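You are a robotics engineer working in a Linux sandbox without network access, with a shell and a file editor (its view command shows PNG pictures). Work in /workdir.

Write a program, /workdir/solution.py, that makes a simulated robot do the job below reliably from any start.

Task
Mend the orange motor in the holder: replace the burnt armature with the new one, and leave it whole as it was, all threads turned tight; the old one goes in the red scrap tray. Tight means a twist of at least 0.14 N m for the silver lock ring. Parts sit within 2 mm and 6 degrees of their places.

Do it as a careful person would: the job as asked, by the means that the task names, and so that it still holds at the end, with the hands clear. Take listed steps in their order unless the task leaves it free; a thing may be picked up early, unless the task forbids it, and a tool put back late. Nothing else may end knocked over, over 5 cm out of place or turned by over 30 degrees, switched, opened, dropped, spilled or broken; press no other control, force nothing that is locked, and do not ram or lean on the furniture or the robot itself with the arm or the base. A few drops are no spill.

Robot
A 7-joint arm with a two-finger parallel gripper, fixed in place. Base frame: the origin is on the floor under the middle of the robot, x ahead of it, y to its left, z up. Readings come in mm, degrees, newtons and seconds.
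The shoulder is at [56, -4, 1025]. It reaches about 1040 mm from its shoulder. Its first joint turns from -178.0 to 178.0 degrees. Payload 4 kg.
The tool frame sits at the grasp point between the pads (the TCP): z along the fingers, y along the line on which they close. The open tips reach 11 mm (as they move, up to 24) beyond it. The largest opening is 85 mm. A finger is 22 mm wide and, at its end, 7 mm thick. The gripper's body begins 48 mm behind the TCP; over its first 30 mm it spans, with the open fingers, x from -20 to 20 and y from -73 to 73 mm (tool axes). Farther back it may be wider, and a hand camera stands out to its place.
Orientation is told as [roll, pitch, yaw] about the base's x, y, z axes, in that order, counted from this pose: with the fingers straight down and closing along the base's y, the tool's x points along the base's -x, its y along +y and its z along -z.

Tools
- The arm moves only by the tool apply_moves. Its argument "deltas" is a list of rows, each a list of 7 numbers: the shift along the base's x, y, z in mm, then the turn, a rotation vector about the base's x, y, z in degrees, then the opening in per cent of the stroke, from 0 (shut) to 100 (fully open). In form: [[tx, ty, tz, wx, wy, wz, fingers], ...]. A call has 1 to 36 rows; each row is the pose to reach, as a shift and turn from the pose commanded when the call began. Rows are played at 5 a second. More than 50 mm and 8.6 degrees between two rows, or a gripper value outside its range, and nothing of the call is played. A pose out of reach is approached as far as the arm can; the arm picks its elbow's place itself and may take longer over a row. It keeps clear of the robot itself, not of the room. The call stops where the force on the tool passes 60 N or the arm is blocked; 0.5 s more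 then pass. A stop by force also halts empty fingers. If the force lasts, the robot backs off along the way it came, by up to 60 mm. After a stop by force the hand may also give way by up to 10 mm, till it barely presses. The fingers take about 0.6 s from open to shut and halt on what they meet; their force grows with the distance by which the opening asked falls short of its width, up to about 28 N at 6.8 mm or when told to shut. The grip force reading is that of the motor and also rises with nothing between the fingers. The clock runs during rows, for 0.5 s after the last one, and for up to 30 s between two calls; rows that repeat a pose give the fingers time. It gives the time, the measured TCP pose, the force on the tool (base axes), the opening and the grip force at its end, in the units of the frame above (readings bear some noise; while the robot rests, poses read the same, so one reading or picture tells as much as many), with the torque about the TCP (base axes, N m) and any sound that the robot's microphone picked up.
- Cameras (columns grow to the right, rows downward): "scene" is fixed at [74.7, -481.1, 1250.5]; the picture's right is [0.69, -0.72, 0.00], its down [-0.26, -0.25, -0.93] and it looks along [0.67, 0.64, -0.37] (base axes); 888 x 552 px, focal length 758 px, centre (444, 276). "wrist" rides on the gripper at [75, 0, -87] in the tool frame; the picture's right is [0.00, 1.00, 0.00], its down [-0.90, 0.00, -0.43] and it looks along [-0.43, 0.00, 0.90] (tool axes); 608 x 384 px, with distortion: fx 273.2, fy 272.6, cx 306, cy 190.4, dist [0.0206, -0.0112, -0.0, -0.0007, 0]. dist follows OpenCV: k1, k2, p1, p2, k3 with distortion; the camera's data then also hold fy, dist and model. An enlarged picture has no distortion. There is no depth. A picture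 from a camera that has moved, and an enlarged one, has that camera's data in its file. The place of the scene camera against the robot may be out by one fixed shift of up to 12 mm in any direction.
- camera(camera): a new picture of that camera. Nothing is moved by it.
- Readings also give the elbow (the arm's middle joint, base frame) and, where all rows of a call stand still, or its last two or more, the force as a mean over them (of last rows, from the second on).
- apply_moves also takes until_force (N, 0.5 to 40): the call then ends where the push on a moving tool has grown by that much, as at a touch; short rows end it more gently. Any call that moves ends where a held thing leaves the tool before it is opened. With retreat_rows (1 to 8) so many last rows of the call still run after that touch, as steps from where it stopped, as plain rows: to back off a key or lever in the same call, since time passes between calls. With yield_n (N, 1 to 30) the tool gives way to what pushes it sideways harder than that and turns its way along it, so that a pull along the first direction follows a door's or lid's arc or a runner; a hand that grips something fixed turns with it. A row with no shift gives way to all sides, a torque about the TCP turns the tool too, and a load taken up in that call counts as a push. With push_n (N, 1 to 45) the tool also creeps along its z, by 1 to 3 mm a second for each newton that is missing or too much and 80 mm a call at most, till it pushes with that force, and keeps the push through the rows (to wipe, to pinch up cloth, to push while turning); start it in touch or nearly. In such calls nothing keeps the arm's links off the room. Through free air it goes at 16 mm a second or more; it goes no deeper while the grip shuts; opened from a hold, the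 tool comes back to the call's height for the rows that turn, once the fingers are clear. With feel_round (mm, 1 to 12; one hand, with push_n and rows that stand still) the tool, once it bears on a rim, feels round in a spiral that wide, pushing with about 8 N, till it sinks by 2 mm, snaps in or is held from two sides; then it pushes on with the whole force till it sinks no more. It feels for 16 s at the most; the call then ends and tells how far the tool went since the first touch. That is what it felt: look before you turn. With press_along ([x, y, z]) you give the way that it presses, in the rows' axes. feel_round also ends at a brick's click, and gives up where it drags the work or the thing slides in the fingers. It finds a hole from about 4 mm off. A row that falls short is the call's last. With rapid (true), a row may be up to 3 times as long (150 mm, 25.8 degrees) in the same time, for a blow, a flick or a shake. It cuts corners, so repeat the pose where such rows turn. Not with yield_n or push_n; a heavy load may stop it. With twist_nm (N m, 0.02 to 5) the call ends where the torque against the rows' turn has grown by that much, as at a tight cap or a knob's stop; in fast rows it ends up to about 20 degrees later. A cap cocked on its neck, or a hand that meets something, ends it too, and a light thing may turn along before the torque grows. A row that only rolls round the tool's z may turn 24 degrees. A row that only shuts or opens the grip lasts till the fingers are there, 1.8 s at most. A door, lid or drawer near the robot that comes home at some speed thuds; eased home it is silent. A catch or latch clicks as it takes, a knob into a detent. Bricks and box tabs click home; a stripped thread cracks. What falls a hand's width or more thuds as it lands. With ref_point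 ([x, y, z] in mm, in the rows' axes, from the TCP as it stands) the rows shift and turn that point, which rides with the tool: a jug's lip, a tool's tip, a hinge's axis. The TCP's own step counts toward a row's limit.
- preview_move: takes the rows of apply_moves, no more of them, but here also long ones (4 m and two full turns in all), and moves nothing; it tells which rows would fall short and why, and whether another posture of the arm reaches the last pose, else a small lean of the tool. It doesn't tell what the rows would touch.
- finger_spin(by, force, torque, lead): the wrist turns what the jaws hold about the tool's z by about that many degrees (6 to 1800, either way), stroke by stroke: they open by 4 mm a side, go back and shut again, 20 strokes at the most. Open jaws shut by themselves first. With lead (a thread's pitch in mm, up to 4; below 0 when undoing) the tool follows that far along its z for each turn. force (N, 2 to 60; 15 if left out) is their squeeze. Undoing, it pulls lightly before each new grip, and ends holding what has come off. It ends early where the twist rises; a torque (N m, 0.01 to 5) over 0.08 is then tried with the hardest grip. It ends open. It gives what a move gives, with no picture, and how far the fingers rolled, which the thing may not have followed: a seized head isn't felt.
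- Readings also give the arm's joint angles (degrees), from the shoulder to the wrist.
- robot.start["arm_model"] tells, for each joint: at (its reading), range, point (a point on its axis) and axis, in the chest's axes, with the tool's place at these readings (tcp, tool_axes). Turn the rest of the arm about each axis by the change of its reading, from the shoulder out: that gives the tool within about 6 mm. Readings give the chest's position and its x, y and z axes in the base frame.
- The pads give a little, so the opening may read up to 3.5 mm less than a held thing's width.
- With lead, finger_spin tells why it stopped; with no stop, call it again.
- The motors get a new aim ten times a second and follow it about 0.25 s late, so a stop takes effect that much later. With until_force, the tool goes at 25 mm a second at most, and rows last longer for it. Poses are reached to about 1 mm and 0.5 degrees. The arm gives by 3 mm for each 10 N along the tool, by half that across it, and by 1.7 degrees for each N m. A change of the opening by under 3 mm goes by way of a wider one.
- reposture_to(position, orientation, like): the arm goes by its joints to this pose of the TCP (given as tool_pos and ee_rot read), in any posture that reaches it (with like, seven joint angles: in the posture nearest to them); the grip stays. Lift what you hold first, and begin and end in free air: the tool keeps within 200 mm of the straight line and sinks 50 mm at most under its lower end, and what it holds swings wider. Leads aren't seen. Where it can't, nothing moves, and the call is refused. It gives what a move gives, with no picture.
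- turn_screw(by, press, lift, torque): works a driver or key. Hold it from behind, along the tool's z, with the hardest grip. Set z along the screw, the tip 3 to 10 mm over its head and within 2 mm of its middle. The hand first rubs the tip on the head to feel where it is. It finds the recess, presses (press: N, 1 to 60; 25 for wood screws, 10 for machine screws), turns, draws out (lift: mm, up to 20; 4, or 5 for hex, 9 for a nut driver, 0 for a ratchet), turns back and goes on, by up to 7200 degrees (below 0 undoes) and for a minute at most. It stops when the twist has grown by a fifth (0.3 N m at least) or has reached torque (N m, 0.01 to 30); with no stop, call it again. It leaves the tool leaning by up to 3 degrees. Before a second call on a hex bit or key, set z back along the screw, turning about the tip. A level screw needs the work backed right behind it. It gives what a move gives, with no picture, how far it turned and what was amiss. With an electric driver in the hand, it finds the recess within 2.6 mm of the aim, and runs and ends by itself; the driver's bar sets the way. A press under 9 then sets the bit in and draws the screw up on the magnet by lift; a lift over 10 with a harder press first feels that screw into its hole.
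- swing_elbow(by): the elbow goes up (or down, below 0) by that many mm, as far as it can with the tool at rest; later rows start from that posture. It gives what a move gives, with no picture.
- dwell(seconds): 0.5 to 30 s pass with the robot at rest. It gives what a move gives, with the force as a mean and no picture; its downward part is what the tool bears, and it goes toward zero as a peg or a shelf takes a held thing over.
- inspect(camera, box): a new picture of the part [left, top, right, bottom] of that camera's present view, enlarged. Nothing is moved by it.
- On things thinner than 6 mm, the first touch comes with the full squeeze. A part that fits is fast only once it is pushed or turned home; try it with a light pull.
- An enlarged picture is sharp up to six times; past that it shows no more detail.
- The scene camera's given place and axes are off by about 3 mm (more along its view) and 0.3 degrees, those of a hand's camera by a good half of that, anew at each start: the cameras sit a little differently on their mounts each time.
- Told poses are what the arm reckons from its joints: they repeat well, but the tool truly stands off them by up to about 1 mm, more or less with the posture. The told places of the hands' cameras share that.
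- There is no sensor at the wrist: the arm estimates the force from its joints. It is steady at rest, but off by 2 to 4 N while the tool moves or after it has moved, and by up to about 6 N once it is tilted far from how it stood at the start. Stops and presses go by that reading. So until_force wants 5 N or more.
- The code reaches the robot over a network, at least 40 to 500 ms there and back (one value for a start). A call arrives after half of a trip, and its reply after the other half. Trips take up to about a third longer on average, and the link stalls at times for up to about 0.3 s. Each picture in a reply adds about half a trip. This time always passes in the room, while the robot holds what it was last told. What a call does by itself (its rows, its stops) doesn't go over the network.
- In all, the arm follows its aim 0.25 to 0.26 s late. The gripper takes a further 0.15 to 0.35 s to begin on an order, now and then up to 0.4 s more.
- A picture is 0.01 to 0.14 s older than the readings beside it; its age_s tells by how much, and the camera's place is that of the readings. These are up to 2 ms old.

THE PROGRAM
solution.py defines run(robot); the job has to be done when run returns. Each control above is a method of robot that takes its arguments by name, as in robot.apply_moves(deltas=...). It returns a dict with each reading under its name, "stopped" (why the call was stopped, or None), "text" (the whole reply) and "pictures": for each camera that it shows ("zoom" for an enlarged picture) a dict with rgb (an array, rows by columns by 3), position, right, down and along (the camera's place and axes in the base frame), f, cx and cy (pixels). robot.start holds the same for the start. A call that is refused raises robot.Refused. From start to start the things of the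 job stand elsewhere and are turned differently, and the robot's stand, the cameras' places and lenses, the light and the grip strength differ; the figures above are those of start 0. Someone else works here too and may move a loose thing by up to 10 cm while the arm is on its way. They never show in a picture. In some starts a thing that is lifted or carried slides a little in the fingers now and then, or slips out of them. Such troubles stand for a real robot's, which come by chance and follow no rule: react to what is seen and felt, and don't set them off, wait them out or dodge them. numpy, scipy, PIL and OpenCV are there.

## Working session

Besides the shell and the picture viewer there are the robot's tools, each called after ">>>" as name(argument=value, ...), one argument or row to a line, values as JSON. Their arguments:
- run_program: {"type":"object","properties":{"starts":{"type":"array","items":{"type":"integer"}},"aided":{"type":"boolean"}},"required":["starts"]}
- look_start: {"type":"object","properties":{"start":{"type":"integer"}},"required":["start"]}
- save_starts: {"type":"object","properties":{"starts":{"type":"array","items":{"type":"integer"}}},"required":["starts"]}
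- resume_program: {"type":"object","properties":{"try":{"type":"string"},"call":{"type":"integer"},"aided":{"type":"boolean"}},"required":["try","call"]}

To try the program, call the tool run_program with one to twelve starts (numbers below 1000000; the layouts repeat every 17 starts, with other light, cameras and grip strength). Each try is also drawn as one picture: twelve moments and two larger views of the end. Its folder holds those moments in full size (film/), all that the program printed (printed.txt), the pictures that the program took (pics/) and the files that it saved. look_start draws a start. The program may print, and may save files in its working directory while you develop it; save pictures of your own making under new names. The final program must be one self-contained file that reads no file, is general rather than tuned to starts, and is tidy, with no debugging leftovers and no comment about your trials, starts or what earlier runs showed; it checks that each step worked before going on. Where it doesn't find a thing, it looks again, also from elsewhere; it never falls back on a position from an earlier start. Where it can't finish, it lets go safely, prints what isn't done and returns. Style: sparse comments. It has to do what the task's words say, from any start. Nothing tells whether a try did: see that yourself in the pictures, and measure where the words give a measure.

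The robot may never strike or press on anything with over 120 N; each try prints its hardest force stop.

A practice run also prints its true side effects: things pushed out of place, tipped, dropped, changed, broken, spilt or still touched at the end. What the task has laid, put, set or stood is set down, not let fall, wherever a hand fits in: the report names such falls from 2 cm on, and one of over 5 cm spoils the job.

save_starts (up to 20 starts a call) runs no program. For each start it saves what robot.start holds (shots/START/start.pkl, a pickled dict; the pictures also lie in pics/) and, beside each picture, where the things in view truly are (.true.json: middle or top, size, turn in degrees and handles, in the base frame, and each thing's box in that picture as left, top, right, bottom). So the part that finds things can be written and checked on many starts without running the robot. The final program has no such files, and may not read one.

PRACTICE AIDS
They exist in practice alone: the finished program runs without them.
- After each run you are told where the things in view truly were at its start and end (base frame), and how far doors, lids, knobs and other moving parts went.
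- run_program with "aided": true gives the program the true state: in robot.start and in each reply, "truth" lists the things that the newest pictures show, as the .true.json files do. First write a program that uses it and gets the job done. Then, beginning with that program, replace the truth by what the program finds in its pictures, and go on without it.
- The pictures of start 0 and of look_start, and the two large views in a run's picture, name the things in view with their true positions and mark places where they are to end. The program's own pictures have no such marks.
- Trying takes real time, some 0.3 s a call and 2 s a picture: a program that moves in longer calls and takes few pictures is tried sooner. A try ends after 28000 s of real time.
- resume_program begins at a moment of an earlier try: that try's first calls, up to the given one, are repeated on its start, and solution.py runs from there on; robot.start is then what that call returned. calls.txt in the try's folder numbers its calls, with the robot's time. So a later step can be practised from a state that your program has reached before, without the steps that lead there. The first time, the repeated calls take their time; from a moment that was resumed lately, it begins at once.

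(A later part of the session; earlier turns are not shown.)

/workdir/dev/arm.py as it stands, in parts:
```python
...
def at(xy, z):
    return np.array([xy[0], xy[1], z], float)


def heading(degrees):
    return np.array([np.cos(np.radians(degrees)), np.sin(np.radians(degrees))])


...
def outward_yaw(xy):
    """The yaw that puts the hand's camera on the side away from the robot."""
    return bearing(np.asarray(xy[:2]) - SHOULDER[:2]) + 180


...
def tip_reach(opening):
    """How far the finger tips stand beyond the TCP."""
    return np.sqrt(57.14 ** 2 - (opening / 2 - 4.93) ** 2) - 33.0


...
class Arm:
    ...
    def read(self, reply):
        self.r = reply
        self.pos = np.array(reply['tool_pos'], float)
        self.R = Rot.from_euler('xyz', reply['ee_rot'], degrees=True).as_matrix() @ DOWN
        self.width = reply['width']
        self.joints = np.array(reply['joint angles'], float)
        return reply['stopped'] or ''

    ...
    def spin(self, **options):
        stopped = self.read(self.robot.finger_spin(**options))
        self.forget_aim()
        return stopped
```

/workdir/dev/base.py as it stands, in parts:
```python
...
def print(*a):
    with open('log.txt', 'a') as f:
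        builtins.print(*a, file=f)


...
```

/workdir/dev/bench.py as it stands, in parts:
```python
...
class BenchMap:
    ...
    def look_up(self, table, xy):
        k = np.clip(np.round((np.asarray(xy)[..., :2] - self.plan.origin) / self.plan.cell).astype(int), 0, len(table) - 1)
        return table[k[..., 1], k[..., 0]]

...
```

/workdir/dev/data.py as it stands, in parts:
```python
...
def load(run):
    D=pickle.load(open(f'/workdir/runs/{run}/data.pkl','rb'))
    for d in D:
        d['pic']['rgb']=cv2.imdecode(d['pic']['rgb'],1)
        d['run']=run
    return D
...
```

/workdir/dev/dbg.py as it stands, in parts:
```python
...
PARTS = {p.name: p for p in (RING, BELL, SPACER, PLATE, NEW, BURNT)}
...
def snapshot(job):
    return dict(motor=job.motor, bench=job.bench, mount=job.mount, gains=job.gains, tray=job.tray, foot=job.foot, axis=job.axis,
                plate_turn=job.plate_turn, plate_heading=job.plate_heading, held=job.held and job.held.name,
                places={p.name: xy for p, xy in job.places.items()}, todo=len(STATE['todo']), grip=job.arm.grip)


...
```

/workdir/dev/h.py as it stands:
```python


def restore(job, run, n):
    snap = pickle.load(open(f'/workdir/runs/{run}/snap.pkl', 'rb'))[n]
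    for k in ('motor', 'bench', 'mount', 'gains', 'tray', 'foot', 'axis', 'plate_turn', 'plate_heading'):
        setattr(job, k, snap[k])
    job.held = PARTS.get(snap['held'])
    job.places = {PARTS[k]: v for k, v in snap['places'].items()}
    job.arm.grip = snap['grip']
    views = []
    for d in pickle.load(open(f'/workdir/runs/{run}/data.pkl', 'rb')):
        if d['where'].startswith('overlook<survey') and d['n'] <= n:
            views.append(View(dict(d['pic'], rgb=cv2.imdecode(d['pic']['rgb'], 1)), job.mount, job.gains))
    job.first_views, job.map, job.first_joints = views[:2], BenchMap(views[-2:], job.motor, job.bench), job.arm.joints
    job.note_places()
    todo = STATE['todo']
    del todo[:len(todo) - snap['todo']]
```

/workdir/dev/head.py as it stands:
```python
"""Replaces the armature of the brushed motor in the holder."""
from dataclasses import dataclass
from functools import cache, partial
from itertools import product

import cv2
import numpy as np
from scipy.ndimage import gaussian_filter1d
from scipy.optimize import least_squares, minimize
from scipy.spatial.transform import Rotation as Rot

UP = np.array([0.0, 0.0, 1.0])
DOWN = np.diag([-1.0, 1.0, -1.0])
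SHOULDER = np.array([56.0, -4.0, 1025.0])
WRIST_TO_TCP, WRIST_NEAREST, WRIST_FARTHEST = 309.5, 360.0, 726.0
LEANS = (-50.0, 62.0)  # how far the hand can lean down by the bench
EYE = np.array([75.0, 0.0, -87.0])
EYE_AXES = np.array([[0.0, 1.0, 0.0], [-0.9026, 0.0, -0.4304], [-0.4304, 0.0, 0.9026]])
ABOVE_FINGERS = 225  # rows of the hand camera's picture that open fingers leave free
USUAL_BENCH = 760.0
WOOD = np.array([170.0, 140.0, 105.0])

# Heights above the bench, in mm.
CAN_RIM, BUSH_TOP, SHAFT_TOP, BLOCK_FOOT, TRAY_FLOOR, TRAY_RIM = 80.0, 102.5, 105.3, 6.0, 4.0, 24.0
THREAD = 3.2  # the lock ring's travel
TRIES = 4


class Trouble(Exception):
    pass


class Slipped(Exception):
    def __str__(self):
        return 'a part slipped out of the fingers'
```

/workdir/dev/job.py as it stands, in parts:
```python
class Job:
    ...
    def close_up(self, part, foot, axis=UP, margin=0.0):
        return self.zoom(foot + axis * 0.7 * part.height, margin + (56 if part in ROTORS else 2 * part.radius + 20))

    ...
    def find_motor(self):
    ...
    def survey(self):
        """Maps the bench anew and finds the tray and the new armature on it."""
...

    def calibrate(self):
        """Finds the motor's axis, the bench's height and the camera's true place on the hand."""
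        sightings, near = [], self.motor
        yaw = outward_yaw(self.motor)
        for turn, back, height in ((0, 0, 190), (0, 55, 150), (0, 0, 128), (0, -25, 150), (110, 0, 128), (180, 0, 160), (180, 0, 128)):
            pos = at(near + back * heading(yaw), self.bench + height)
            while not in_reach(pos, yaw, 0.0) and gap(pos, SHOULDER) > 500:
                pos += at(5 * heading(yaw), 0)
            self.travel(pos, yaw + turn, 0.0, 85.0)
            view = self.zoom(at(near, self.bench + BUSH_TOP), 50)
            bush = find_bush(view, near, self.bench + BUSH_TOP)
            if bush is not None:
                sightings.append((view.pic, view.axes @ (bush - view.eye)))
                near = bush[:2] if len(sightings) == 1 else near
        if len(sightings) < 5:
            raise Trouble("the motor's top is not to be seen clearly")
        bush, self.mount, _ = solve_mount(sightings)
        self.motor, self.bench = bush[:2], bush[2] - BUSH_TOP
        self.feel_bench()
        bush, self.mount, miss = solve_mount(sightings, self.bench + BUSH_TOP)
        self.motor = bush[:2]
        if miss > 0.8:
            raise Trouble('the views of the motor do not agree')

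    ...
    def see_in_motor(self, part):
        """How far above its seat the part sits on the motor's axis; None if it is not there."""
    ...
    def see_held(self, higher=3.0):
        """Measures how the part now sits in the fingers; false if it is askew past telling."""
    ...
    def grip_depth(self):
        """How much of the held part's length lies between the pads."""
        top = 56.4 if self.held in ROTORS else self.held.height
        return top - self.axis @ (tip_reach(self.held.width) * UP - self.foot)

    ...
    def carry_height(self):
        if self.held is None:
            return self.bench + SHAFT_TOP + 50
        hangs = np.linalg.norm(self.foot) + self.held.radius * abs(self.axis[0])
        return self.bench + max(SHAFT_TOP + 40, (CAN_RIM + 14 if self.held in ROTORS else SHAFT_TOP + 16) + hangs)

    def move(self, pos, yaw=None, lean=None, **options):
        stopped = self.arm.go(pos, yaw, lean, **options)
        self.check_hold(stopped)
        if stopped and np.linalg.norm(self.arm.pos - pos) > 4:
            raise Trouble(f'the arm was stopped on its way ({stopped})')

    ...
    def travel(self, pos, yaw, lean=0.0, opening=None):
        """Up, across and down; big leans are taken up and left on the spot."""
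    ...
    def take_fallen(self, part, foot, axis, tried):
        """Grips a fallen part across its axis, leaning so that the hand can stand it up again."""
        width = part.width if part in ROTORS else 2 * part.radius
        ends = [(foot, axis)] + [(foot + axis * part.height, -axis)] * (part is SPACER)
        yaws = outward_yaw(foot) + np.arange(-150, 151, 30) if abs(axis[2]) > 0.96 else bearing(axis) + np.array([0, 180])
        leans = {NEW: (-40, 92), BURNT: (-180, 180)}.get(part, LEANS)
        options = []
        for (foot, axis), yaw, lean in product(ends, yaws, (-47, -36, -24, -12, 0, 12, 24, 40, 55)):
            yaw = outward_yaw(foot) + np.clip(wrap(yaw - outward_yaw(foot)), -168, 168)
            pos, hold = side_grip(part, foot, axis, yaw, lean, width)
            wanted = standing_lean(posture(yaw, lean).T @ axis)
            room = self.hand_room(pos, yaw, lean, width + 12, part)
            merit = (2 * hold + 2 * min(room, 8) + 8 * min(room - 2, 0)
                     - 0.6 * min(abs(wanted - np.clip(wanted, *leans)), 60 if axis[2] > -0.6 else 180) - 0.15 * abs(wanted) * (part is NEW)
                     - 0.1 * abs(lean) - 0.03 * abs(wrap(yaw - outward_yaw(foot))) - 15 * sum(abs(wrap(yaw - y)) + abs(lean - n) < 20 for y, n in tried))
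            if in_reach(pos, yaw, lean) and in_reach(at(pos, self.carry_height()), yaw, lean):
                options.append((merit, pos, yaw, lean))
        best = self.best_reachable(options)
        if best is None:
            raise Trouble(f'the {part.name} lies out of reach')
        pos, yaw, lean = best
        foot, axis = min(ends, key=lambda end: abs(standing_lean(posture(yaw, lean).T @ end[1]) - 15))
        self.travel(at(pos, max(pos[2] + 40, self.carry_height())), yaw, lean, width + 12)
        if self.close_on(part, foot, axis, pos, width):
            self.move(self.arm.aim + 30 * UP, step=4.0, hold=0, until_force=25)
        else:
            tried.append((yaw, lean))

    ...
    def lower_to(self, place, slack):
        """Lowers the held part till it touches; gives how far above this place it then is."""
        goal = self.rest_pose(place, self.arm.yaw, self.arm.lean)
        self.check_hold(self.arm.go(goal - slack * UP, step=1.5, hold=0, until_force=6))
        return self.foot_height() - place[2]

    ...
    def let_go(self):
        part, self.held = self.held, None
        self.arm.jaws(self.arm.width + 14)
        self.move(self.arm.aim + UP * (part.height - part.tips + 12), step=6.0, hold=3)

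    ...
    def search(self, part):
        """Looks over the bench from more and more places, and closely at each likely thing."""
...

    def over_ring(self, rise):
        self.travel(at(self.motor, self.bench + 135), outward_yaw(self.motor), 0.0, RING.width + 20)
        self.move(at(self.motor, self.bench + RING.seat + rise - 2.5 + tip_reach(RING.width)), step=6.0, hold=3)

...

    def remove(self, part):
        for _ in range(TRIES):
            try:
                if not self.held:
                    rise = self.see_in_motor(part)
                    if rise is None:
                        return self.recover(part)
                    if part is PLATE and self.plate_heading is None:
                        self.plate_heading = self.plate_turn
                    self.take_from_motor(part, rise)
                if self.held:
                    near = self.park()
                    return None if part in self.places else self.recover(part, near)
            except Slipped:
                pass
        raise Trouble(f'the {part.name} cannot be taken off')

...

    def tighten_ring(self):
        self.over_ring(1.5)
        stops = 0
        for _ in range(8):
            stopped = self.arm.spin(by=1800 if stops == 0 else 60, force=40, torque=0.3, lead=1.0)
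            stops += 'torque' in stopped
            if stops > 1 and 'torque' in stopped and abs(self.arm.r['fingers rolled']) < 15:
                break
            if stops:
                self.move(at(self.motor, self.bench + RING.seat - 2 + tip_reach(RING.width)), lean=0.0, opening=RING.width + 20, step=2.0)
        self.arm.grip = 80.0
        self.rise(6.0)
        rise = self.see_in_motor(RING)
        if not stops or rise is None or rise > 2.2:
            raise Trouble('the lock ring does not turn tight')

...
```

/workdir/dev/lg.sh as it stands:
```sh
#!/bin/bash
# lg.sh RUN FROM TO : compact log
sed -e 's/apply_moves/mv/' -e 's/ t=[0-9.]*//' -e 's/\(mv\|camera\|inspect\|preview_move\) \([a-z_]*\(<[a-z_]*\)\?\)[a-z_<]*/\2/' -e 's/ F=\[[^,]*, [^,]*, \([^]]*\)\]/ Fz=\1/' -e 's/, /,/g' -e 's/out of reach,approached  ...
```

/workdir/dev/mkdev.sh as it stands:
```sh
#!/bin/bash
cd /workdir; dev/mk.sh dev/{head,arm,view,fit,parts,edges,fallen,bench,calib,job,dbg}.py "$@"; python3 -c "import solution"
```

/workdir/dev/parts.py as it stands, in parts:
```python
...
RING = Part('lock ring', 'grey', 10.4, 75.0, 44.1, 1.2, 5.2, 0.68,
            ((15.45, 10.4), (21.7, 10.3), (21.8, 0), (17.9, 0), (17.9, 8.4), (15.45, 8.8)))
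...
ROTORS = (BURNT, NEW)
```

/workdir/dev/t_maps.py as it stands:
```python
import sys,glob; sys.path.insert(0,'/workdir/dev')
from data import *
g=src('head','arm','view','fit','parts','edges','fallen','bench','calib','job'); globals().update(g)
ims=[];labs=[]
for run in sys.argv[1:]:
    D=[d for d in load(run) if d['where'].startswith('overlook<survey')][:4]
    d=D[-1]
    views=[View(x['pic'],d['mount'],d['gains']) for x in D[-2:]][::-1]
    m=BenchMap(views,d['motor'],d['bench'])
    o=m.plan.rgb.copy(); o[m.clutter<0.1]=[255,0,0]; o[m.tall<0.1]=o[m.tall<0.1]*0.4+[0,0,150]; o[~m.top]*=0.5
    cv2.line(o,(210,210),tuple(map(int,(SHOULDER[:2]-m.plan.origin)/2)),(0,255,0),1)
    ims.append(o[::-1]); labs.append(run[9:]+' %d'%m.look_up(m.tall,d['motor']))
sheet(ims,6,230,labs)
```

View /workdir/v.png

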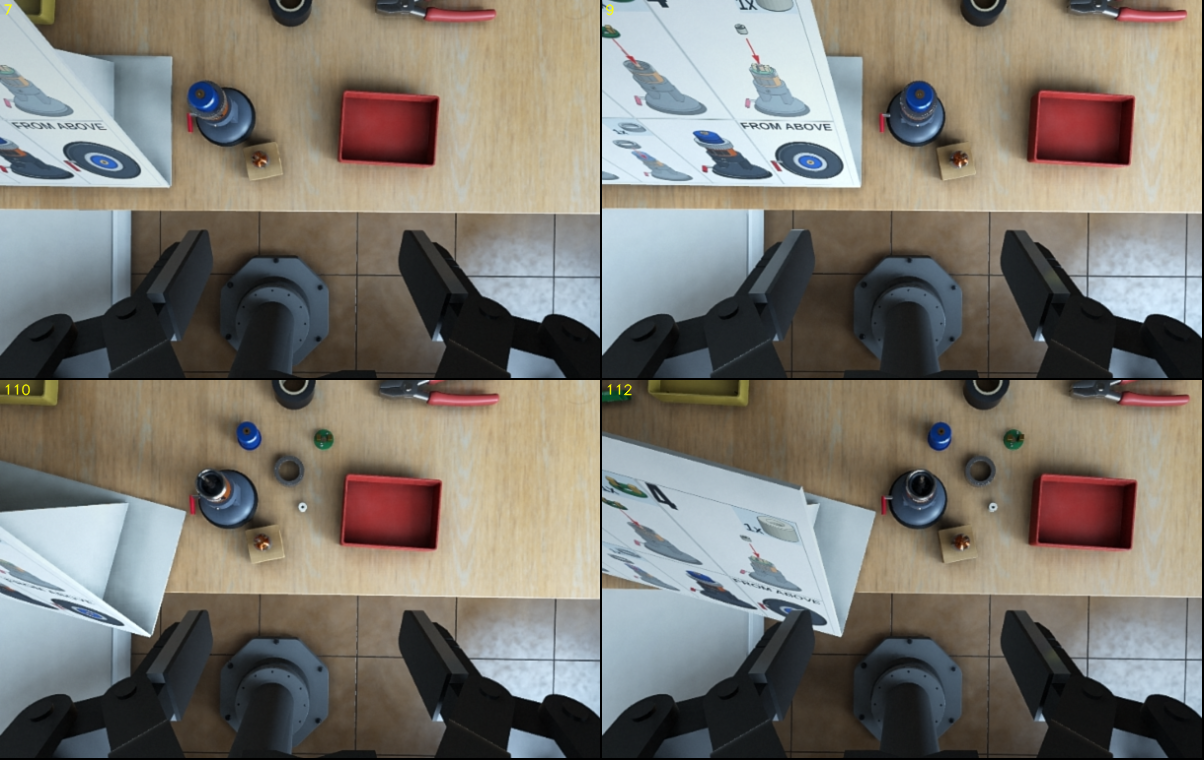

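```bash
cd /workdir && cat runs/018_start118/printed.txt | head; ls runs/018_start118/film; dev/lg.sh 018_start118 0 112 400 | grep "pos=" | awk '{print}' | sed -e 's/ q=.*//' | cut -c1-130 | sed -n 1,40p; grep -o "^[0-9]* t=[0-9.]* \|F=\[[^]]*\]" runs/018_start118/log.txt | paste -s | sed 's/\t\([0-9]* t\)/\n\1/g' | python3 -c "
import sys,re
for l in sys.stdin:
    m=re.search(r'F=(\[.*\])',l)
    if m and max(map(abs,eval(m[1])))>3: print(l.strip())
"
```

```text
00_0s.png
01_19s.png
02_44s.png
03_60s.png
04_181s.png
05_217s.png
06_245s.png
07_290s.png
08_343s.png
09_402s.png
10_473s.png
11_624s.png
0 start  [None] pos=[442.5,-124.8,1088.5] rot=[0.0,0.0,0.0] Fz=0.0 w=85.2 q7=-152.9
1 travel<overlook [None] pos=[489.6,-33.6,1059.6] rot=[0.2,19.7,141.1] Fz=2.9 w=85.2 q7=-48.8
2 travel<overlook [None] pos=[502.2,-8.9,1051.9] rot=[-0.1,25.0,179.3] Fz=1.2 w=85.2 q7=2.2
4 travel<overlook [None] pos=[497.5,-69.3,1051.9] rot=[0.1,25.0,-179.1] Fz=0.6 w=85.2 q7=19.9
6 travel<overlook [None] pos=[497.9,-109.8,1051.9] rot=[0.1,25.0,-179.5] Fz=2.2 w=85.2 q7=28.9
8 travel<overlook [None] pos=[496.7,20.3,1051.9] rot=[0.1,25.0,-179.5] Fz=1.9 w=85.2 q7=-3.8
10 travel<calibrate [None] pos=[587.2,-14.0,949.5] rot=[0.1,24.9,-179.5] Fz=0.3 w=85.2 q7=8.9
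11 travel<calibrate [None] pos=[586.9,-14.5,949.8] rot=[0.2,0.1,-179.6] Fz=-0.1 w=85.2 q7=5.6
12 travel<calibrate [None] pos=[627.1,1.7,949.7] rot=[0.1,0.1,-179.6] Fz=1.2 w=85.2 q7=3.7
14 travel<calibrate [None] pos=[573.8,2.7,909.5] rot=[0.2,0.1,-179.6] Fz=0.0 w=85.2 q7=4.7
16 travel<calibrate [None] pos=[629.5,2.5,905.1] rot=[0.2,0.1,-179.6] Fz=1.6 w=85.2 q7=4.5
17 travel<calibrate [None] pos=[629.5,3.0,887.7] rot=[-0.1,-0.1,-179.6] Fz=4.0 w=85.2 q7=4.8
19 travel<calibrate [None] pos=[653.8,2.9,909.6] rot=[-0.2,-0.1,-179.6] Fz=1.4 w=85.2 q7=4.4
21 travel<calibrate [None] pos=[629.9,3.2,905.1] rot=[-0.1,-0.1,-69.2] Fz=1.5 w=85.2 q7=100.9
22 travel<calibrate [None] pos=[629.7,3.2,887.9] rot=[-0.1,-0.1,-69.2] Fz=2.3 w=85.2 q7=100.5
24 rise<travel [None] pos=[629.5,3.4,905.3] rot=[0.0,-0.1,-69.2] Fz=1.8 w=85.2 q7=100.8
25 travel<calibrate [None] pos=[630.0,3.0,920.0] rot=[0.1,-0.1,0.6] Fz=0.7 w=85.2 q7=162.7
27 travel<calibrate [None] pos=[629.1,3.4,905.1] rot=[0.1,-0.1,0.6] Fz=1.9 w=85.2 q7=162.9
28 travel<calibrate [None] pos=[629.2,2.6,888.1] rot=[0.1,-0.1,0.6] Fz=2.2 w=85.2 q7=162.4
30 rise<travel [None] pos=[629.2,3.2,905.8] rot=[0.1,-0.2,0.5] Fz=1.9 w=85.2 q7=162.9
31 travel<feel_bench [None] pos=[659.8,-26.3,904.4] rot=[0.2,0.0,0.6] Fz=0.3 w=85.2 q7=167.4
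32 travel<feel_bench [None] pos=[659.9,-26.3,905.6] rot=[-0.2,0.1,-164.4] Fz=-1.3 w=85.2 q7=20.1
33 travel<feel_bench [None] pos=[660.0,-25.8,905.2] rot=[-0.1,-0.1,150.9] Fz=0.5 w=85.2 q7=-20.0
34 travel<feel_bench [None] pos=[690.9,-55.0,905.0] rot=[0.0,0.2,151.0] Fz=1.5 w=0.0 q7=-18.2
36 feel_bench<calibrate [None] pos=[691.0,-55.0,793.3] rot=[0.1,0.2,151.0] Fz=1.0 w=0.0 q7=-17.2
37 feel_bench<calibrate [None] pos=[691.2,-55.2,783.9] rot=[0.0,0.2,151.0] Fz=2.4 w=0.0 q7=-17.1 !! stopped in row 13: TOUCH
38 rise<travel [lock ring] pos=[690.4,-55.6,905.3] rot=[0.0,0.3,151.0] Fz=-0.7 w=0.0 q7=-18.4
39 travel<see_in_motor [lock ring] pos=[630.7,5.0,905.1] rot=[0.0,0.1,-179.3] Fz=-0.7 w=60.1 q7=3.3
40 travel<see_in_motor [lock ring] pos=[631.0,5.1,894.9] rot=[0.0,0.1,-179.3] Fz=1.3 w=60.1 q7=3.3
42 travel<over_ring [lock ring] pos=[631.1,5.1,894.9] rot=[0.0,0.1,-179.3] Fz=0.2 w=64.0 q7=3.3
43 over_ring<undo_ring [lock ring] pos=[630.6,4.5,853.9] rot=[0.0,0.1,-179.3] Fz=2.8 w=64.0 q7=3.6
44 finger_spin undo_ring [lock ring] pos=[630.2,5.2,856.2] rot=[-0.3,0.0,10.7] Fz=0.8 w=65.3 q7=165.6 !! fingers rolled: -731.0 | 
45 finger_spin undo_ring [lock ring] pos=[629.3,5.1,863.8] rot=[0.1,-0.2,10.5] Fz=0.2 w=43.9 q7=165.7 !! fingers rolled: -360.0 | 
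47 undo_ring [lock ring] pos=[630.9,4.5,905.2] rot=[0.1,-0.2,10.5] Fz=0.4 w=43.9 q7=167.4
48 travel<park [lock ring] pos=[661.1,-61.6,904.8] rot=[-0.2,0.1,-150.5] Fz=0.8 w=43.9 q7=32.4
49 travel<park [lock ring] pos=[672.1,-85.5,904.6] rot=[0.0,0.2,151.0] Fz=-1.0 w=43.9 q7=-18.0
52 park<remove [lock ring] pos=[670.9,-85.0,796.8] rot=[0.0,0.2,151.0] Fz=0.6 w=43.9 q7=-17.4
53 lower_to<park [lock ring] pos=[671.0,-85.6,782.0] rot=[0.0,0.2,151.0] Fz=1.7 w=43.9 q7=-17.3 !! stopped in row 14: TOUCH
54 let_go<park [lock ring] pos=[671.0,-85.5,782.0] rot=[0.0,0.2,151.0] Fz=1.1 w=58.4 q7=-17.3
55 let_go<park [lock ring] pos=[670.9,-85.5,802.7] rot=[0.0,0.2,151.0] Fz=0.3 w=58.4 q7=-17.4
17 t=22.4 	F=[0.1, 1.2, 4.0]
86 t=245.4 	F=[-0.5, 0.5, 3.6]
109 t=287.6 	F=[0.5, 1.2, 3.9]
126 t=317.1 	F=[0.6, 0.7, 3.4]
145 t=353.3 	F=[0.4, 0.0, 3.2]
146 t=354.3 	F=[-0.8, -0.3, 6.7]
149 t=360.7 	F=[-3.5, 0.7, -1.2]
172 t=398.3 	F=[-1.0, -3.3, 0.4]
```

View /workdir/runs/018_start118/film.png

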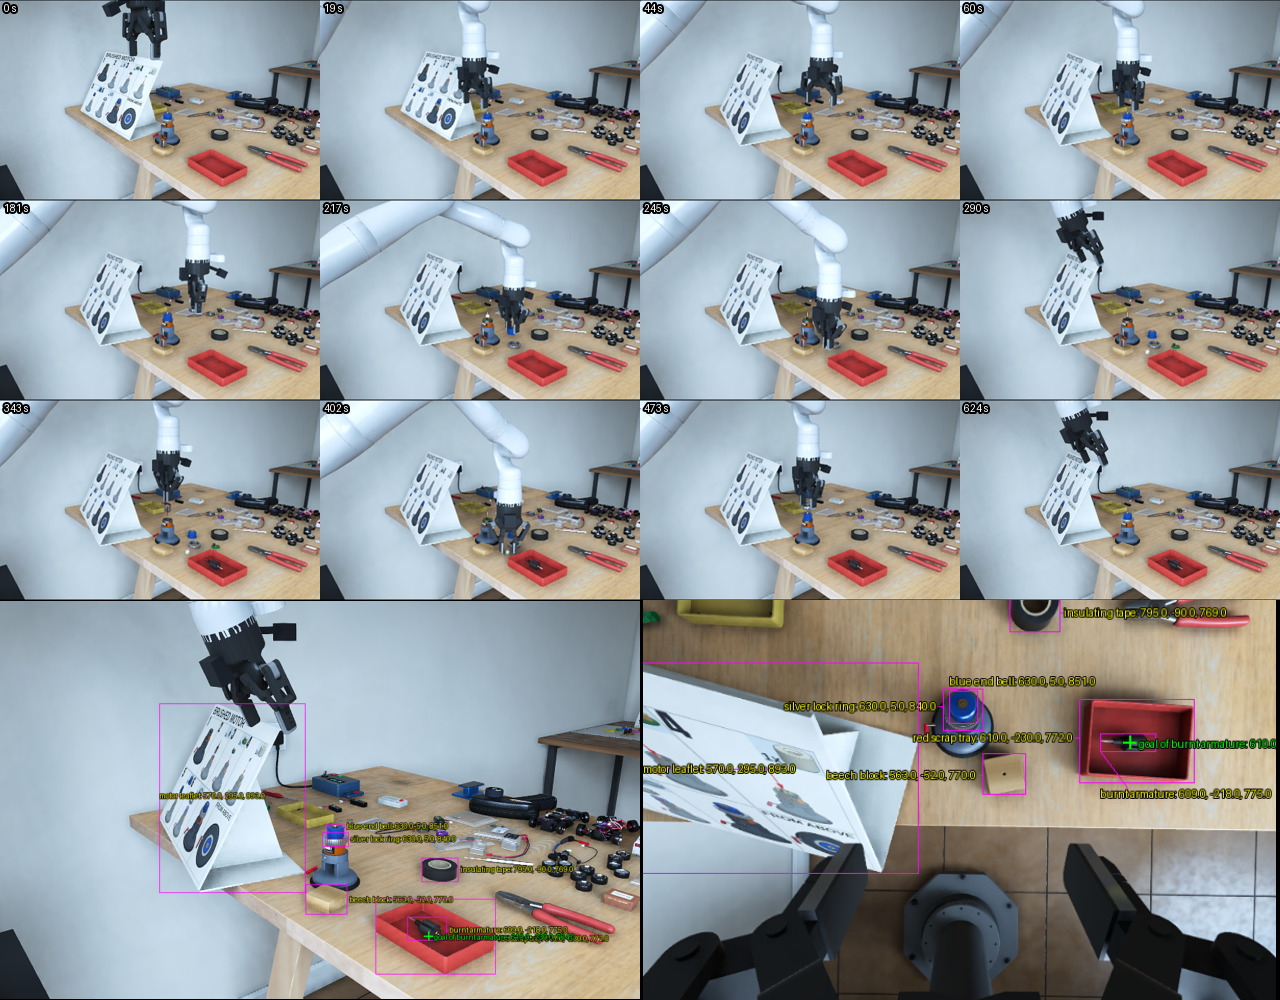

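```bash
cd /workdir && for r in 018_start118 018_start120 018_start123 029_start21 029_start25; do echo $r; grep -B1 "finger_spin" runs/$r/log.txt | grep -E "pos=" | sed -E 's/ t=([0-9.]*)/ \1/; s/ (apply_moves|finger_spin) ([a-z_]*)[a-z_<]* \[[^]]*\]/ \2/; s/pos=\[[^,]*, [^,]*, ([^]]*)\]/z=\1/; s/rot=\[[^,]*, [^,]*, ([^]]*)\]/yaw=\1/; s/F=\[[^]]*\] //; s/q=\[.*, ([-0-9]*)\]/q7=\1/; s/MOVED.*//; s/HELD.*//' | cut -c1-150; done; python3 - <<'E'
import json,glob
for s in range(17):
  for f in glob.glob(f'/workdir/shots/{s}/**/*scene*.true.json',recursive=True):
    d=json.load(open(f)); d=d if isinstance(d,list) else next(v for v in d.values() if isinstance(v,list))
    T={t['name']:t for t in d}
    l=T.get('motor leaflet'); b=T.get('blue end bell')
    if l and b:
        import numpy as np
        a=np.radians(b['yaw']+90); R=np.array([[np.cos(a),np.sin(a)],[-np.sin(a),np.cos(a)]])
        print(s,'leaflet rel',(R@(np.array(l['centre'][:2])-b['centre'][:2])).round(),l['size'],l['yaw']-b['yaw'],'motor',b['centre'],b['yaw'])
E
```

```text
018_start118
43 62.9 over_ring z=853.9 yaw=-179.3 w=64.0 q7=3.6
44 132.4 undo_ring z=856.2 yaw=10.7 w=65.3 q7=165.6 !! fingers rolled: -731.0 | strokes: 6
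45 169.8 undo_ring z=863.8 yaw=10.5 w=43.9 q7=165.7 !! fingers rolled: -360.0 | strokes: 3 | stopped: it has come off its thread and is still held
224 490.4 over_ring z=856.1 yaw=-179.1 w=64.4 q7=-9.2
225 557.9 tighten_ring z=854.2 yaw=-9.3 w=65.3 q7=-164.9 !! fingers rolled: 910.0 | strokes: 6
226 598.9 tighten_ring z=853.8 yaw=140.5 w=66.0 q7=-35.0 !! fingers rolled: 244.0 | strokes: 4 | stopped: the twist at the wrist rose to the torque as
227 600.6 tighten_ring z=854.6 yaw=140.5 w=64.0 q7=-35.5
228 614.0 tighten_ring z=855.0 yaw=132.6 w=65.3 q7=-42.1 !! fingers rolled: 2.0 | strokes: 2 | stopped: the twist at the wrist rose to the torque aske
018_start120
38 72.6 over_ring z=854.1 yaw=-179.0 w=64.7 q7=9.2
39 142.0 undo_ring z=855.8 yaw=21.5 w=65.3 q7=169.6 !! fingers rolled: -741.0 | strokes: 6
40 178.9 undo_ring z=861.7 yaw=21.3 w=43.9 q7=169.9 !! fingers rolled: -360.0 | strokes: 3 | stopped: it has come off its thread and is still held
219 579.8 over_ring z=855.1 yaw=-179.2 w=64.0 q7=-0.2
220 647.3 tighten_ring z=853.3 yaw=-19.3 w=64.7 q7=-168.0 !! fingers rolled: 920.0 | strokes: 6
221 688.4 tighten_ring z=854.1 yaw=139.2 w=64.7 q7=-34.6 !! fingers rolled: 245.0 | strokes: 4 | stopped: the twist at the wrist rose to the torque as
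222 689.9 tighten_ring z=854.0 yaw=139.2 w=64.7 q7=-34.6
223 703.7 tighten_ring z=854.5 yaw=126.4 w=65.3 q7=-45.4 !! fingers rolled: 7.0 | strokes: 2 | stopped: the twist at the wrist rose to the torque aske
018_start123
40 63.3 over_ring z=854.1 yaw=136.8 w=63.9 q7=2.8
41 133.1 undo_ring z=856.4 yaw=-52.8 w=64.9 q7=157.9 !! fingers rolled: -711.0 | strokes: 6
42 186.9 undo_ring z=863.5 yaw=-53.0 w=43.9 q7=158.4 !! fingers rolled: -540.0 | strokes: 4 | stopped: it has come off its thread and is still held
229 536.6 over_ring z=856.7 yaw=136.9 w=64.4 q7=1.2
230 604.0 tighten_ring z=855.0 yaw=-43.5 w=64.9 q7=-160.2 !! fingers rolled: 900.0 | strokes: 6
231 645.1 tighten_ring z=855.8 yaw=99.4 w=65.1 q7=-29.9 !! fingers rolled: 270.0 | strokes: 4 | stopped: the twist at the wrist rose to the torque ask
232 646.4 tighten_ring z=854.7 yaw=99.4 w=65.1 q7=-30.6
233 659.1 tighten_ring z=854.9 yaw=96.1 w=64.9 q7=-33.5 !! fingers rolled: 2.0 | strokes: 2 | stopped: the twist at the wrist rose to the torque asked
029_start21
40 61.8 over_ring z=853.7 yaw=136.4 w=64.3 q7=-7
41 125.5 undo_ring z=856.0 yaw=-43.6 w=64.8 q7=164 !! fingers rolled: -720.0 | strokes: 5 
42 180.5 undo_ring z=862.6 yaw=-43.4 w=44.0 q7=166 !! fingers rolled: -540.0 | strokes: 4 | stopped: it has come off its thread and is still held 
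284 606.3 over_ring z=855.7 yaw=136.7 w=64.3 q7=-1
285 673.4 tighten_ring z=854.0 yaw=-43.7 w=64.8 q7=-161 !! fingers rolled: 900.0 | strokes: 6 
286 712.1 tighten_ring z=853.8 yaw=129.1 w=64.8 q7=-4 !! fingers rolled: 181.0 | strokes: 4 | stopped: the twist at the wrist rose to the torque asked
287 713.3 tighten_ring z=854.8 yaw=129.1 w=64.8 q7=-4
288 726.6 tighten_ring z=854.4 yaw=118.0 w=64.8 q7=-14 !! fingers rolled: 2.0 | strokes: 2 | stopped: the twist at the wrist rose to the torque asked 
029_start25
40 74.3 over_ring z=854.4 yaw=-179.1 w=63.9 q7=10
41 145.2 undo_ring z=856.5 yaw=11.0 w=65.1 q7=168 !! fingers rolled: -731.0 | strokes: 6 
42 182.6 undo_ring z=862.2 yaw=10.9 w=43.9 q7=167 !! fingers rolled: -360.0 | strokes: 3 | stopped: it has come off its thread and is still held 
439 1040.9 over_ring z=856.2 yaw=-179.0 w=63.9 q7=-4
440 1108.6 tighten_ring z=854.5 yaw=-9.5 w=64.9 q7=-165 !! fingers rolled: 910.0 | strokes: 6 
441 1137.4 tighten_ring z=854.6 yaw=49.7 w=64.9 q7=-113 !! fingers rolled: 144.0 | strokes: 3 | stopped: the twist at the wrist rose to the torque ask
442 1138.9 tighten_ring z=854.8 yaw=49.8 w=64.9 q7=-113
443 1152.2 tighten_ring z=855.7 yaw=41.5 w=64.9 q7=-120 !! fingers rolled: 2.0 | strokes: 2 | stopped: the twist at the wrist rose to the torque asked
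8 leaflet rel [  1. 331.] [420.0, 193.0, 265.0] -1.0 motor [630.0, 5.0, 851.0] -90.0
14 leaflet rel [  3. 369.] [420.0, 193.0, 265.0] -3.0 motor [580.0, 5.0, 851.0] -90.0
```

```bash
cd /workdir && python3 - <<'E'
def sub(f,a,b):
    s=open(f).read(); assert s.count(a)==1,(f,a,s.count(a)); open(f,'w').write(s.replace(a,b))
J='dev/job.py'
sub(J,'''    def calibrate(self):''','''    def turned(self, degrees):
        """The yaw over the motor that is turned so far the way that takes the camera away from the leaflet."""
        yaws = outward_yaw(self.motor) + np.array([-90, 90])
        side = np.argmax([self.map.look_up(self.map.tall, self.motor - 110 * heading(yaw)) for yaw in yaws])
        return outward_yaw(self.motor) + degrees * (2 * side - 1)

    def calibrate(self):''')
sub(J,"(110, 0, 128), (180, 0, 160), (180, 0, 128)):","(90, 0, 128), (150, 0, 160), (150, 0, 128)):")
sub(J,"self.travel(pos, yaw + turn, 0.0, 85.0)","self.travel(pos, self.turned(turn), 0.0, 85.0)")
sub('dev/h.py',"""    job.held = PARTS""","""    job.block = snap.get('block')
    job.held = PARTS""")
sub('dev/dbg.py',"tray=job.tray, foot","tray=job.tray, block=job.block, foot")
E
cat > dev/x5.py <<'E'


def dev_main(job, todo):
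    job.find_motor()
    job.survey()
    job.calibrate()
    job.see_in_motor(RING)
    job.over_ring(0.0)
    for k in range(10):
        job.move(at(job.motor, job.arm.aim[2]), job.turned(150), 0.0, opening=RING.width + 14)
        if 'come off' in job.arm.spin(by=-170, force=40, lead=-1.0):
            break
        job.close_up(RING, at(job.motor, job.bench + RING.seat))
E
dev/mkdev.sh dev/x5.py; cat dev/calib.py
```

```text
def find_bush(view, near, z):
    """The middle of the brass bush on the bell, at the level z."""
    plan = Plan(view, near, z, 18, 0.2)
    discs = [box for _, box, _ in blobs(shrink(plan.rgb[..., 0] - plan.rgb[..., 2] > 15, 1), 400)
             if np.abs(box[2:4] * plan.cell - 10).max() < 2.5]
    if len(discs) != 1:
        return None
    circle = np.array([*plan.place(discs[0][:2] + (discs[0][2:4] - 1) / 2), 5.0])
    outward = np.array([at(heading(a), 0) for a in range(0, 360, 6)])
    for reach in (1.2, 0.5):
        edge, _ = trace(view, at(circle, z) + circle[2] * outward, outward, reach, np.array([1.0, 0.3, 0.0]))
        fit = least_squares(lambda c: np.linalg.norm(edge[:, :2] - c[:2], axis=1) - c[2], circle, loss='soft_l1', f_scale=0.05)
        circle = fit.x
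    return at(circle, z) if np.median(np.abs(fit.fun)) < 0.08 else None


def solve_mount(sightings, z=None):
    """The bush's place and the camera's mounting error, from (picture, direction in camera axes) pairs."""
    def misses(q):
        out = []
        for pic, ray in sightings:
            eye, axes = remount(pic, q[3:])
            v = axes @ (q[:3] - eye)
            out += list((v[:2] - ray[:2] / ray[2] * v[2]) / 0.12)
        return np.concatenate([out, q[3:6] / 2.0, q[6:] / 0.18, [0.0 if z is None else (q[2] - z) / 0.2]])
    pic, ray = sightings[-1]
    eye, axes = remount(pic, np.zeros(6))
    fit = least_squares(misses, np.concatenate([eye + ray @ axes, np.zeros(6)]), x_scale=[1] * 6 + [0.1] * 3)
    return fit.x[:3], fit.x[3:], 0.12 * np.abs(fit.fun[:2 * len(sightings)]).max()
```

>>> run_program(
  starts=[16],
  aided=true,
)

```text
start 16: the program ran to its end; ended at 195 s after 66 calls; force stops 0; side effects: lock ring is still touched; picture: runs/030_start16/film.png
truly, at the start (base frame, mm): new armature middle [564.0, -52.0, 802.0], turned -86.0 degrees; blue end bell middle [630.0, 5.0, 851.0], turned -90.0 degrees; silver lock ring middle [630.0, 5.0, 840.0], turned -90.0 degrees; red scrap tray top [610.0, -230.0, 764.0], turned -93.0 degrees; red scrap tray middle [610.0, -230.0, 772.0], turned -93.0 degrees; beech block middle [564.0, -52.0, 770.0], turned -78.0 degrees
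truly, at the end (base frame, mm): new armature middle [564.0, -52.0, 802.0], turned -86.0 degrees; blue end bell middle [630.0, 5.0, 851.0], turned -90.0 degrees; silver lock ring middle [630.0, 5.0, 849.0], turned 19.0 degrees; burnt armature middle [630.0, 5.0, 829.0], turned -90.0 degrees; red scrap tray top [610.0, -230.0, 764.0], turned -93.0 degrees; beech block middle [564.0, -52.0, 770.0], turned -78.0 degrees; insulating tape middle [795.0, -90.0, 769.0], turned 90.0 degrees; red scrap tray middle [610.0, -230.0, 772.0], turned -93.0 degrees; motor leaflet middle [622.0, 295.0, 893.0], turned -90.0 degrees; servo extension lead middle [909.0, 123.0, 761.0]; flat parts box lid middle [943.0, -66.0, 773.0], turned to -0.0 degrees (shut 0.0, open 170.0); flat parts box middle [943.0, -66.0, 765.0], turned 114.0 degrees; corner zip bag middle [895.0, 185.0, 761.0], turned 90.0 degrees; fan bag middle [943.0, -15.0, 762.0], turned 90.0 degrees; silver can motor middle [947.0, 80.0, 767.0], turned -10.0 degrees; purple speed controller middle [956.0, 34.0, 765.0], turned 62.0 degrees
truly, parts that move: flat parts box lid turns from 0 (shut) to 170 (open) degrees: -0 at the start, -0 to -0 on the way, -0 at the end
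```

```bash
cd /workdir && dev/lg.sh 030_start16 8 70 250 | grep -v "^[0-9]* [a-z_<]* \[[A-Za-z ]*\]$" | sed -E 's/q=\[.*,([-0-9]*)\]( |$)/q7=\1 /' | cut -c1-210 | grep -E "spin|solve|MOVED leaflet|^(2[0-9]|4[0-9]) "; grep solve_mount runs/018_start118/log.txt
```

```text
20 travel<calibrate [None] pos=[627.8,5.7,915.5] rot=[-0.1,-0.1,91.1] Fz=-0.8 w=85.2 q7=-78 
21 travel<calibrate [None] pos=[628.3,5.8,888.4] rot=[-0.1,-0.1,91.1] Fz=0.4 w=85.2 q7=-78 
23 rise<travel [None] pos=[627.8,5.8,915.6] rot=[-0.1,0.0,91.1] Fz=-2.2 w=85.2 q7=-78 
24 travel<calibrate [None] pos=[627.8,5.5,920.1] rot=[-0.1,-0.1,30.9] Fz=-1.6 w=85.2 q7=-132 
26 travel<calibrate [None] pos=[627.3,5.8,915.6] rot=[-0.1,-0.1,30.9] Fz=0.0 w=85.2 q7=-132 
27 travel<calibrate [None] pos=[627.6,5.6,888.1] rot=[-0.1,-0.1,30.9] Fz=0.3 w=85.2 q7=-131 
   > solve_mount [] [[628.99,5.08,861.23],[1.35,0.73,0.05,-0.1,-0.0,-0.11],0.09]
   > solve_mount [] [[628.99,5.08,862.36],[1.35,0.73,-1.06,-0.09,-0.0,-0.11],0.09]
40 over_ring [lock ring] pos=[629.1,4.9,853.9] rot=[0.1,0.1,-178.9] Fz=-0.8 w=64.8 q7=1 
41  [lock ring] pos=[629.1,5.4,853.7] rot=[-0.1,-0.1,30.8] Fz=-0.9 w=58.8 q7=-128 
42 finger_spin  [lock ring] pos=[630.4,5.4,854.4] rot=[-0.1,0.1,-160.1] Fz=-1.1 w=64.8 q7=17 !! fingers rolled: -170.0 | strokes: 3
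44  [lock ring] pos=[629.2,4.8,853.5] rot=[0.1,0.1,38.1] Fz=-1.3 w=57.9 q7=-122 
45  [lock ring] pos=[629.3,4.8,854.9] rot=[0.0,0.0,30.9] Fz=-1.5 w=57.9 q7=-128 
46 finger_spin  [lock ring] pos=[630.4,5.4,855.4] rot=[0.3,0.1,-159.2] Fz=-1.0 w=64.8 q7=18 !! fingers rolled: -170.0 | strokes: 2
48  [lock ring] pos=[628.9,5.2,855.2] rot=[-0.3,0.1,38.5] Fz=-1.1 w=58.8 q7=-122 
49  [lock ring] pos=[629.2,5.0,855.6] rot=[-0.3,0.0,30.8] Fz=-1.0 w=58.8 q7=-128 
50 finger_spin  [lock ring] pos=[630.8,5.3,856.2] rot=[-0.2,0.3,-159.0] Fz=-0.9 w=64.8 q7=18 !! fingers rolled: -170.0 | strokes: 2
54 finger_spin  [lock ring] pos=[630.6,5.5,856.8] rot=[0.1,0.1,-159.0] Fz=-0.4 w=65.1 q7=17 !! fingers rolled: -170.0 | strokes: 2
58 finger_spin  [lock ring] pos=[630.6,5.4,857.7] rot=[-0.1,-0.1,-159.2] Fz=-0.3 w=64.8 q7=17 !! fingers rolled: -170.0 | strokes: 2
62 finger_spin  [lock ring] pos=[630.5,5.3,858.5] rot=[0.1,-0.1,-159.0] Fz=-1.8 w=64.8 q7=17 !! fingers rolled: -170.0 | strokes: 2
66 finger_spin  [lock ring] pos=[630.5,5.3,864.2] rot=[0.2,0.0,-159.3] Fz=-2.3 w=44.1 q7=17 !! fingers rolled: -170.0 | strokes: 2 | stopped: it has come off its thread and is still held MOVED lock ring [630.0,
   > solve_mount [] [[630.56, 4.75, 862.45], [1.08, -1.67, 0.01, -0.01, 0.03, 0.08], 0.14]
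   > solve_mount [] [[630.56, 4.75, 862.47], [1.08, -1.67, -0.01, -0.01, 0.03, 0.08], 0.14]
```

```bash
cd /workdir && python3 - <<'E'
def sub(f,a,b):
    s=open(f).read(); assert s.count(a)==1,(f,a,s.count(a)); open(f,'w').write(s.replace(a,b))
def between(f,a,b,new):
    s=open(f).read(); i=s.index(a); j=s.index(b,i); open(f,'w').write(s[:i]+new+s[j:])
J='dev/job.py'
between(J,"    def over_ring(self, rise):","    def remove(self, part):",'''    def stroke(self, degrees, **options):
        """Turns the lock ring once, by 170 degrees at most, with the camera on the side away from the leaflet."""
        pos = at(self.motor, self.bench + RING.seat + 0.5 + tip_reach(RING.width))
        yaw = sorted(self.turned(end) for end in (-20, 150))[degrees > 0]
        if self.arm.aim[2] > pos[2] + 10:
            self.travel(at(self.motor, self.bench + 135), yaw, 0.0, RING.width + 20)
        self.move(pos, yaw, 0.0, opening=RING.width + 20, step=6.0)
        return self.arm.spin(by=degrees, force=40, lead=np.sign(degrees) * PITCH, **options)

    def undo_ring(self):
        if self.see_in_motor(RING) is None:
            raise Trouble('the lock ring is not to be seen')
        for _ in range(20):
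            if 'come off' in self.stroke(-170):
                self.arm.grip, self.held = 0.0, RING
                self.foot, self.axis = UP * (tip_reach(RING.width) - 2), -UP
                try:
                    if self.arm.width > RING.width - 2 and self.see_held() and self.grip_depth() > 7:
                        return self.move(at(self.motor, self.carry_height()), lean=0.0, step=4.0)
                    self.lower_to(at(self.motor, self.bench + RING.seat + THREAD), 4)
                except Slipped:
                    return
                self.let_go()
        raise Trouble('the lock ring does not come off')

''')
between(J,"    def tighten_ring(self):","        self.arm.grip = 80.0",'''    def tighten_ring(self):
        stops = 0
        for _ in range(16):
            tight = 'torque' in self.stroke(60 if stops else 170, torque=0.3)
            stops += tight
            if stops > 1 and tight and abs(self.arm.r['fingers rolled']) < 15:
                break
''')
sub('dev/head.py',"THREAD = 3.2  # the lock ring's travel","THREAD, PITCH = 3.2, 1.0  # the lock ring's travel, in all and for one turn")
sub(J,"lead=np.sign(degrees) * PITCH","lead=PITCH if degrees > 0 else -PITCH")
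# fallen parts
sub(J,"""        width = part.width if part in ROTORS else 2 * part.radius
        ends""","""        by_commutator = part in ROTORS and len(tried) != 2
        waist, width = (part.waist, part.width if by_commutator else 2 * part.radius) if by_commutator or part not in ROTORS else CORE
        ends""")
E
sed -n '/def take_fallen/,/def rest_pose/p' dev/job.py
```

```text
    def take_fallen(self, part, foot, axis, tried):
        """Grips a fallen part across its axis, leaning so that the hand can stand it up again."""
        by_commutator = part in ROTORS and len(tried) != 2
        waist, width = (part.waist, part.width if by_commutator else 2 * part.radius) if by_commutator or part not in ROTORS else CORE
        ends = [(foot, axis)] + [(foot + axis * part.height, -axis)] * (part is SPACER)
        yaws = outward_yaw(foot) + np.arange(-150, 151, 30) if abs(axis[2]) > 0.96 else bearing(axis) + np.array([0, 180])
        leans = {NEW: (-40, 92), BURNT: (-180, 180)}.get(part, LEANS)
        options = []
        for (foot, axis), yaw, lean in product(ends, yaws, (-47, -36, -24, -12, 0, 12, 24, 40, 55)):
            yaw = outward_yaw(foot) + np.clip(wrap(yaw - outward_yaw(foot)), -168, 168)
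            pos, hold = side_grip(part, foot, axis, yaw, lean, width)
            wanted = standing_lean(posture(yaw, lean).T @ axis)
            room = self.hand_room(pos, yaw, lean, width + 12, part)
            merit = (2 * hold + 2 * min(room, 8) + 8 * min(room - 2, 0)
                     - 0.6 * min(abs(wanted - np.clip(wanted, *leans)), 60 if axis[2] > -0.6 else 180) - 0.15 * abs(wanted) * (part is NEW)
                     - 0.1 * abs(lean) - 0.03 * abs(wrap(yaw - outward_yaw(foot))) - 15 * sum(abs(wrap(yaw - y)) + abs(lean - n) < 20 for y, n in tried))
            if in_reach(pos, yaw, lean) and in_reach(at(pos, self.carry_height()), yaw, lean):
                options.append((merit, pos, yaw, lean))
        best = self.best_reachable(options)
        if best is None:
            raise Trouble(f'the {part.name} lies out of reach')
        pos, yaw, lean = best
        foot, axis = min(ends, key=lambda end: abs(standing_lean(posture(yaw, lean).T @ end[1]) - 15))
        self.travel(at(pos, max(pos[2] + 40, self.carry_height())), yaw, lean, width + 12)
        if self.close_on(part, foot, axis, pos, width):
            self.move(self.arm.aim + 30 * UP, step=4.0, hold=0, until_force=25)
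        else:
            tried.append((yaw, lean))

    # Putting down

    def rest_pose(self, place, yaw, lean):
```

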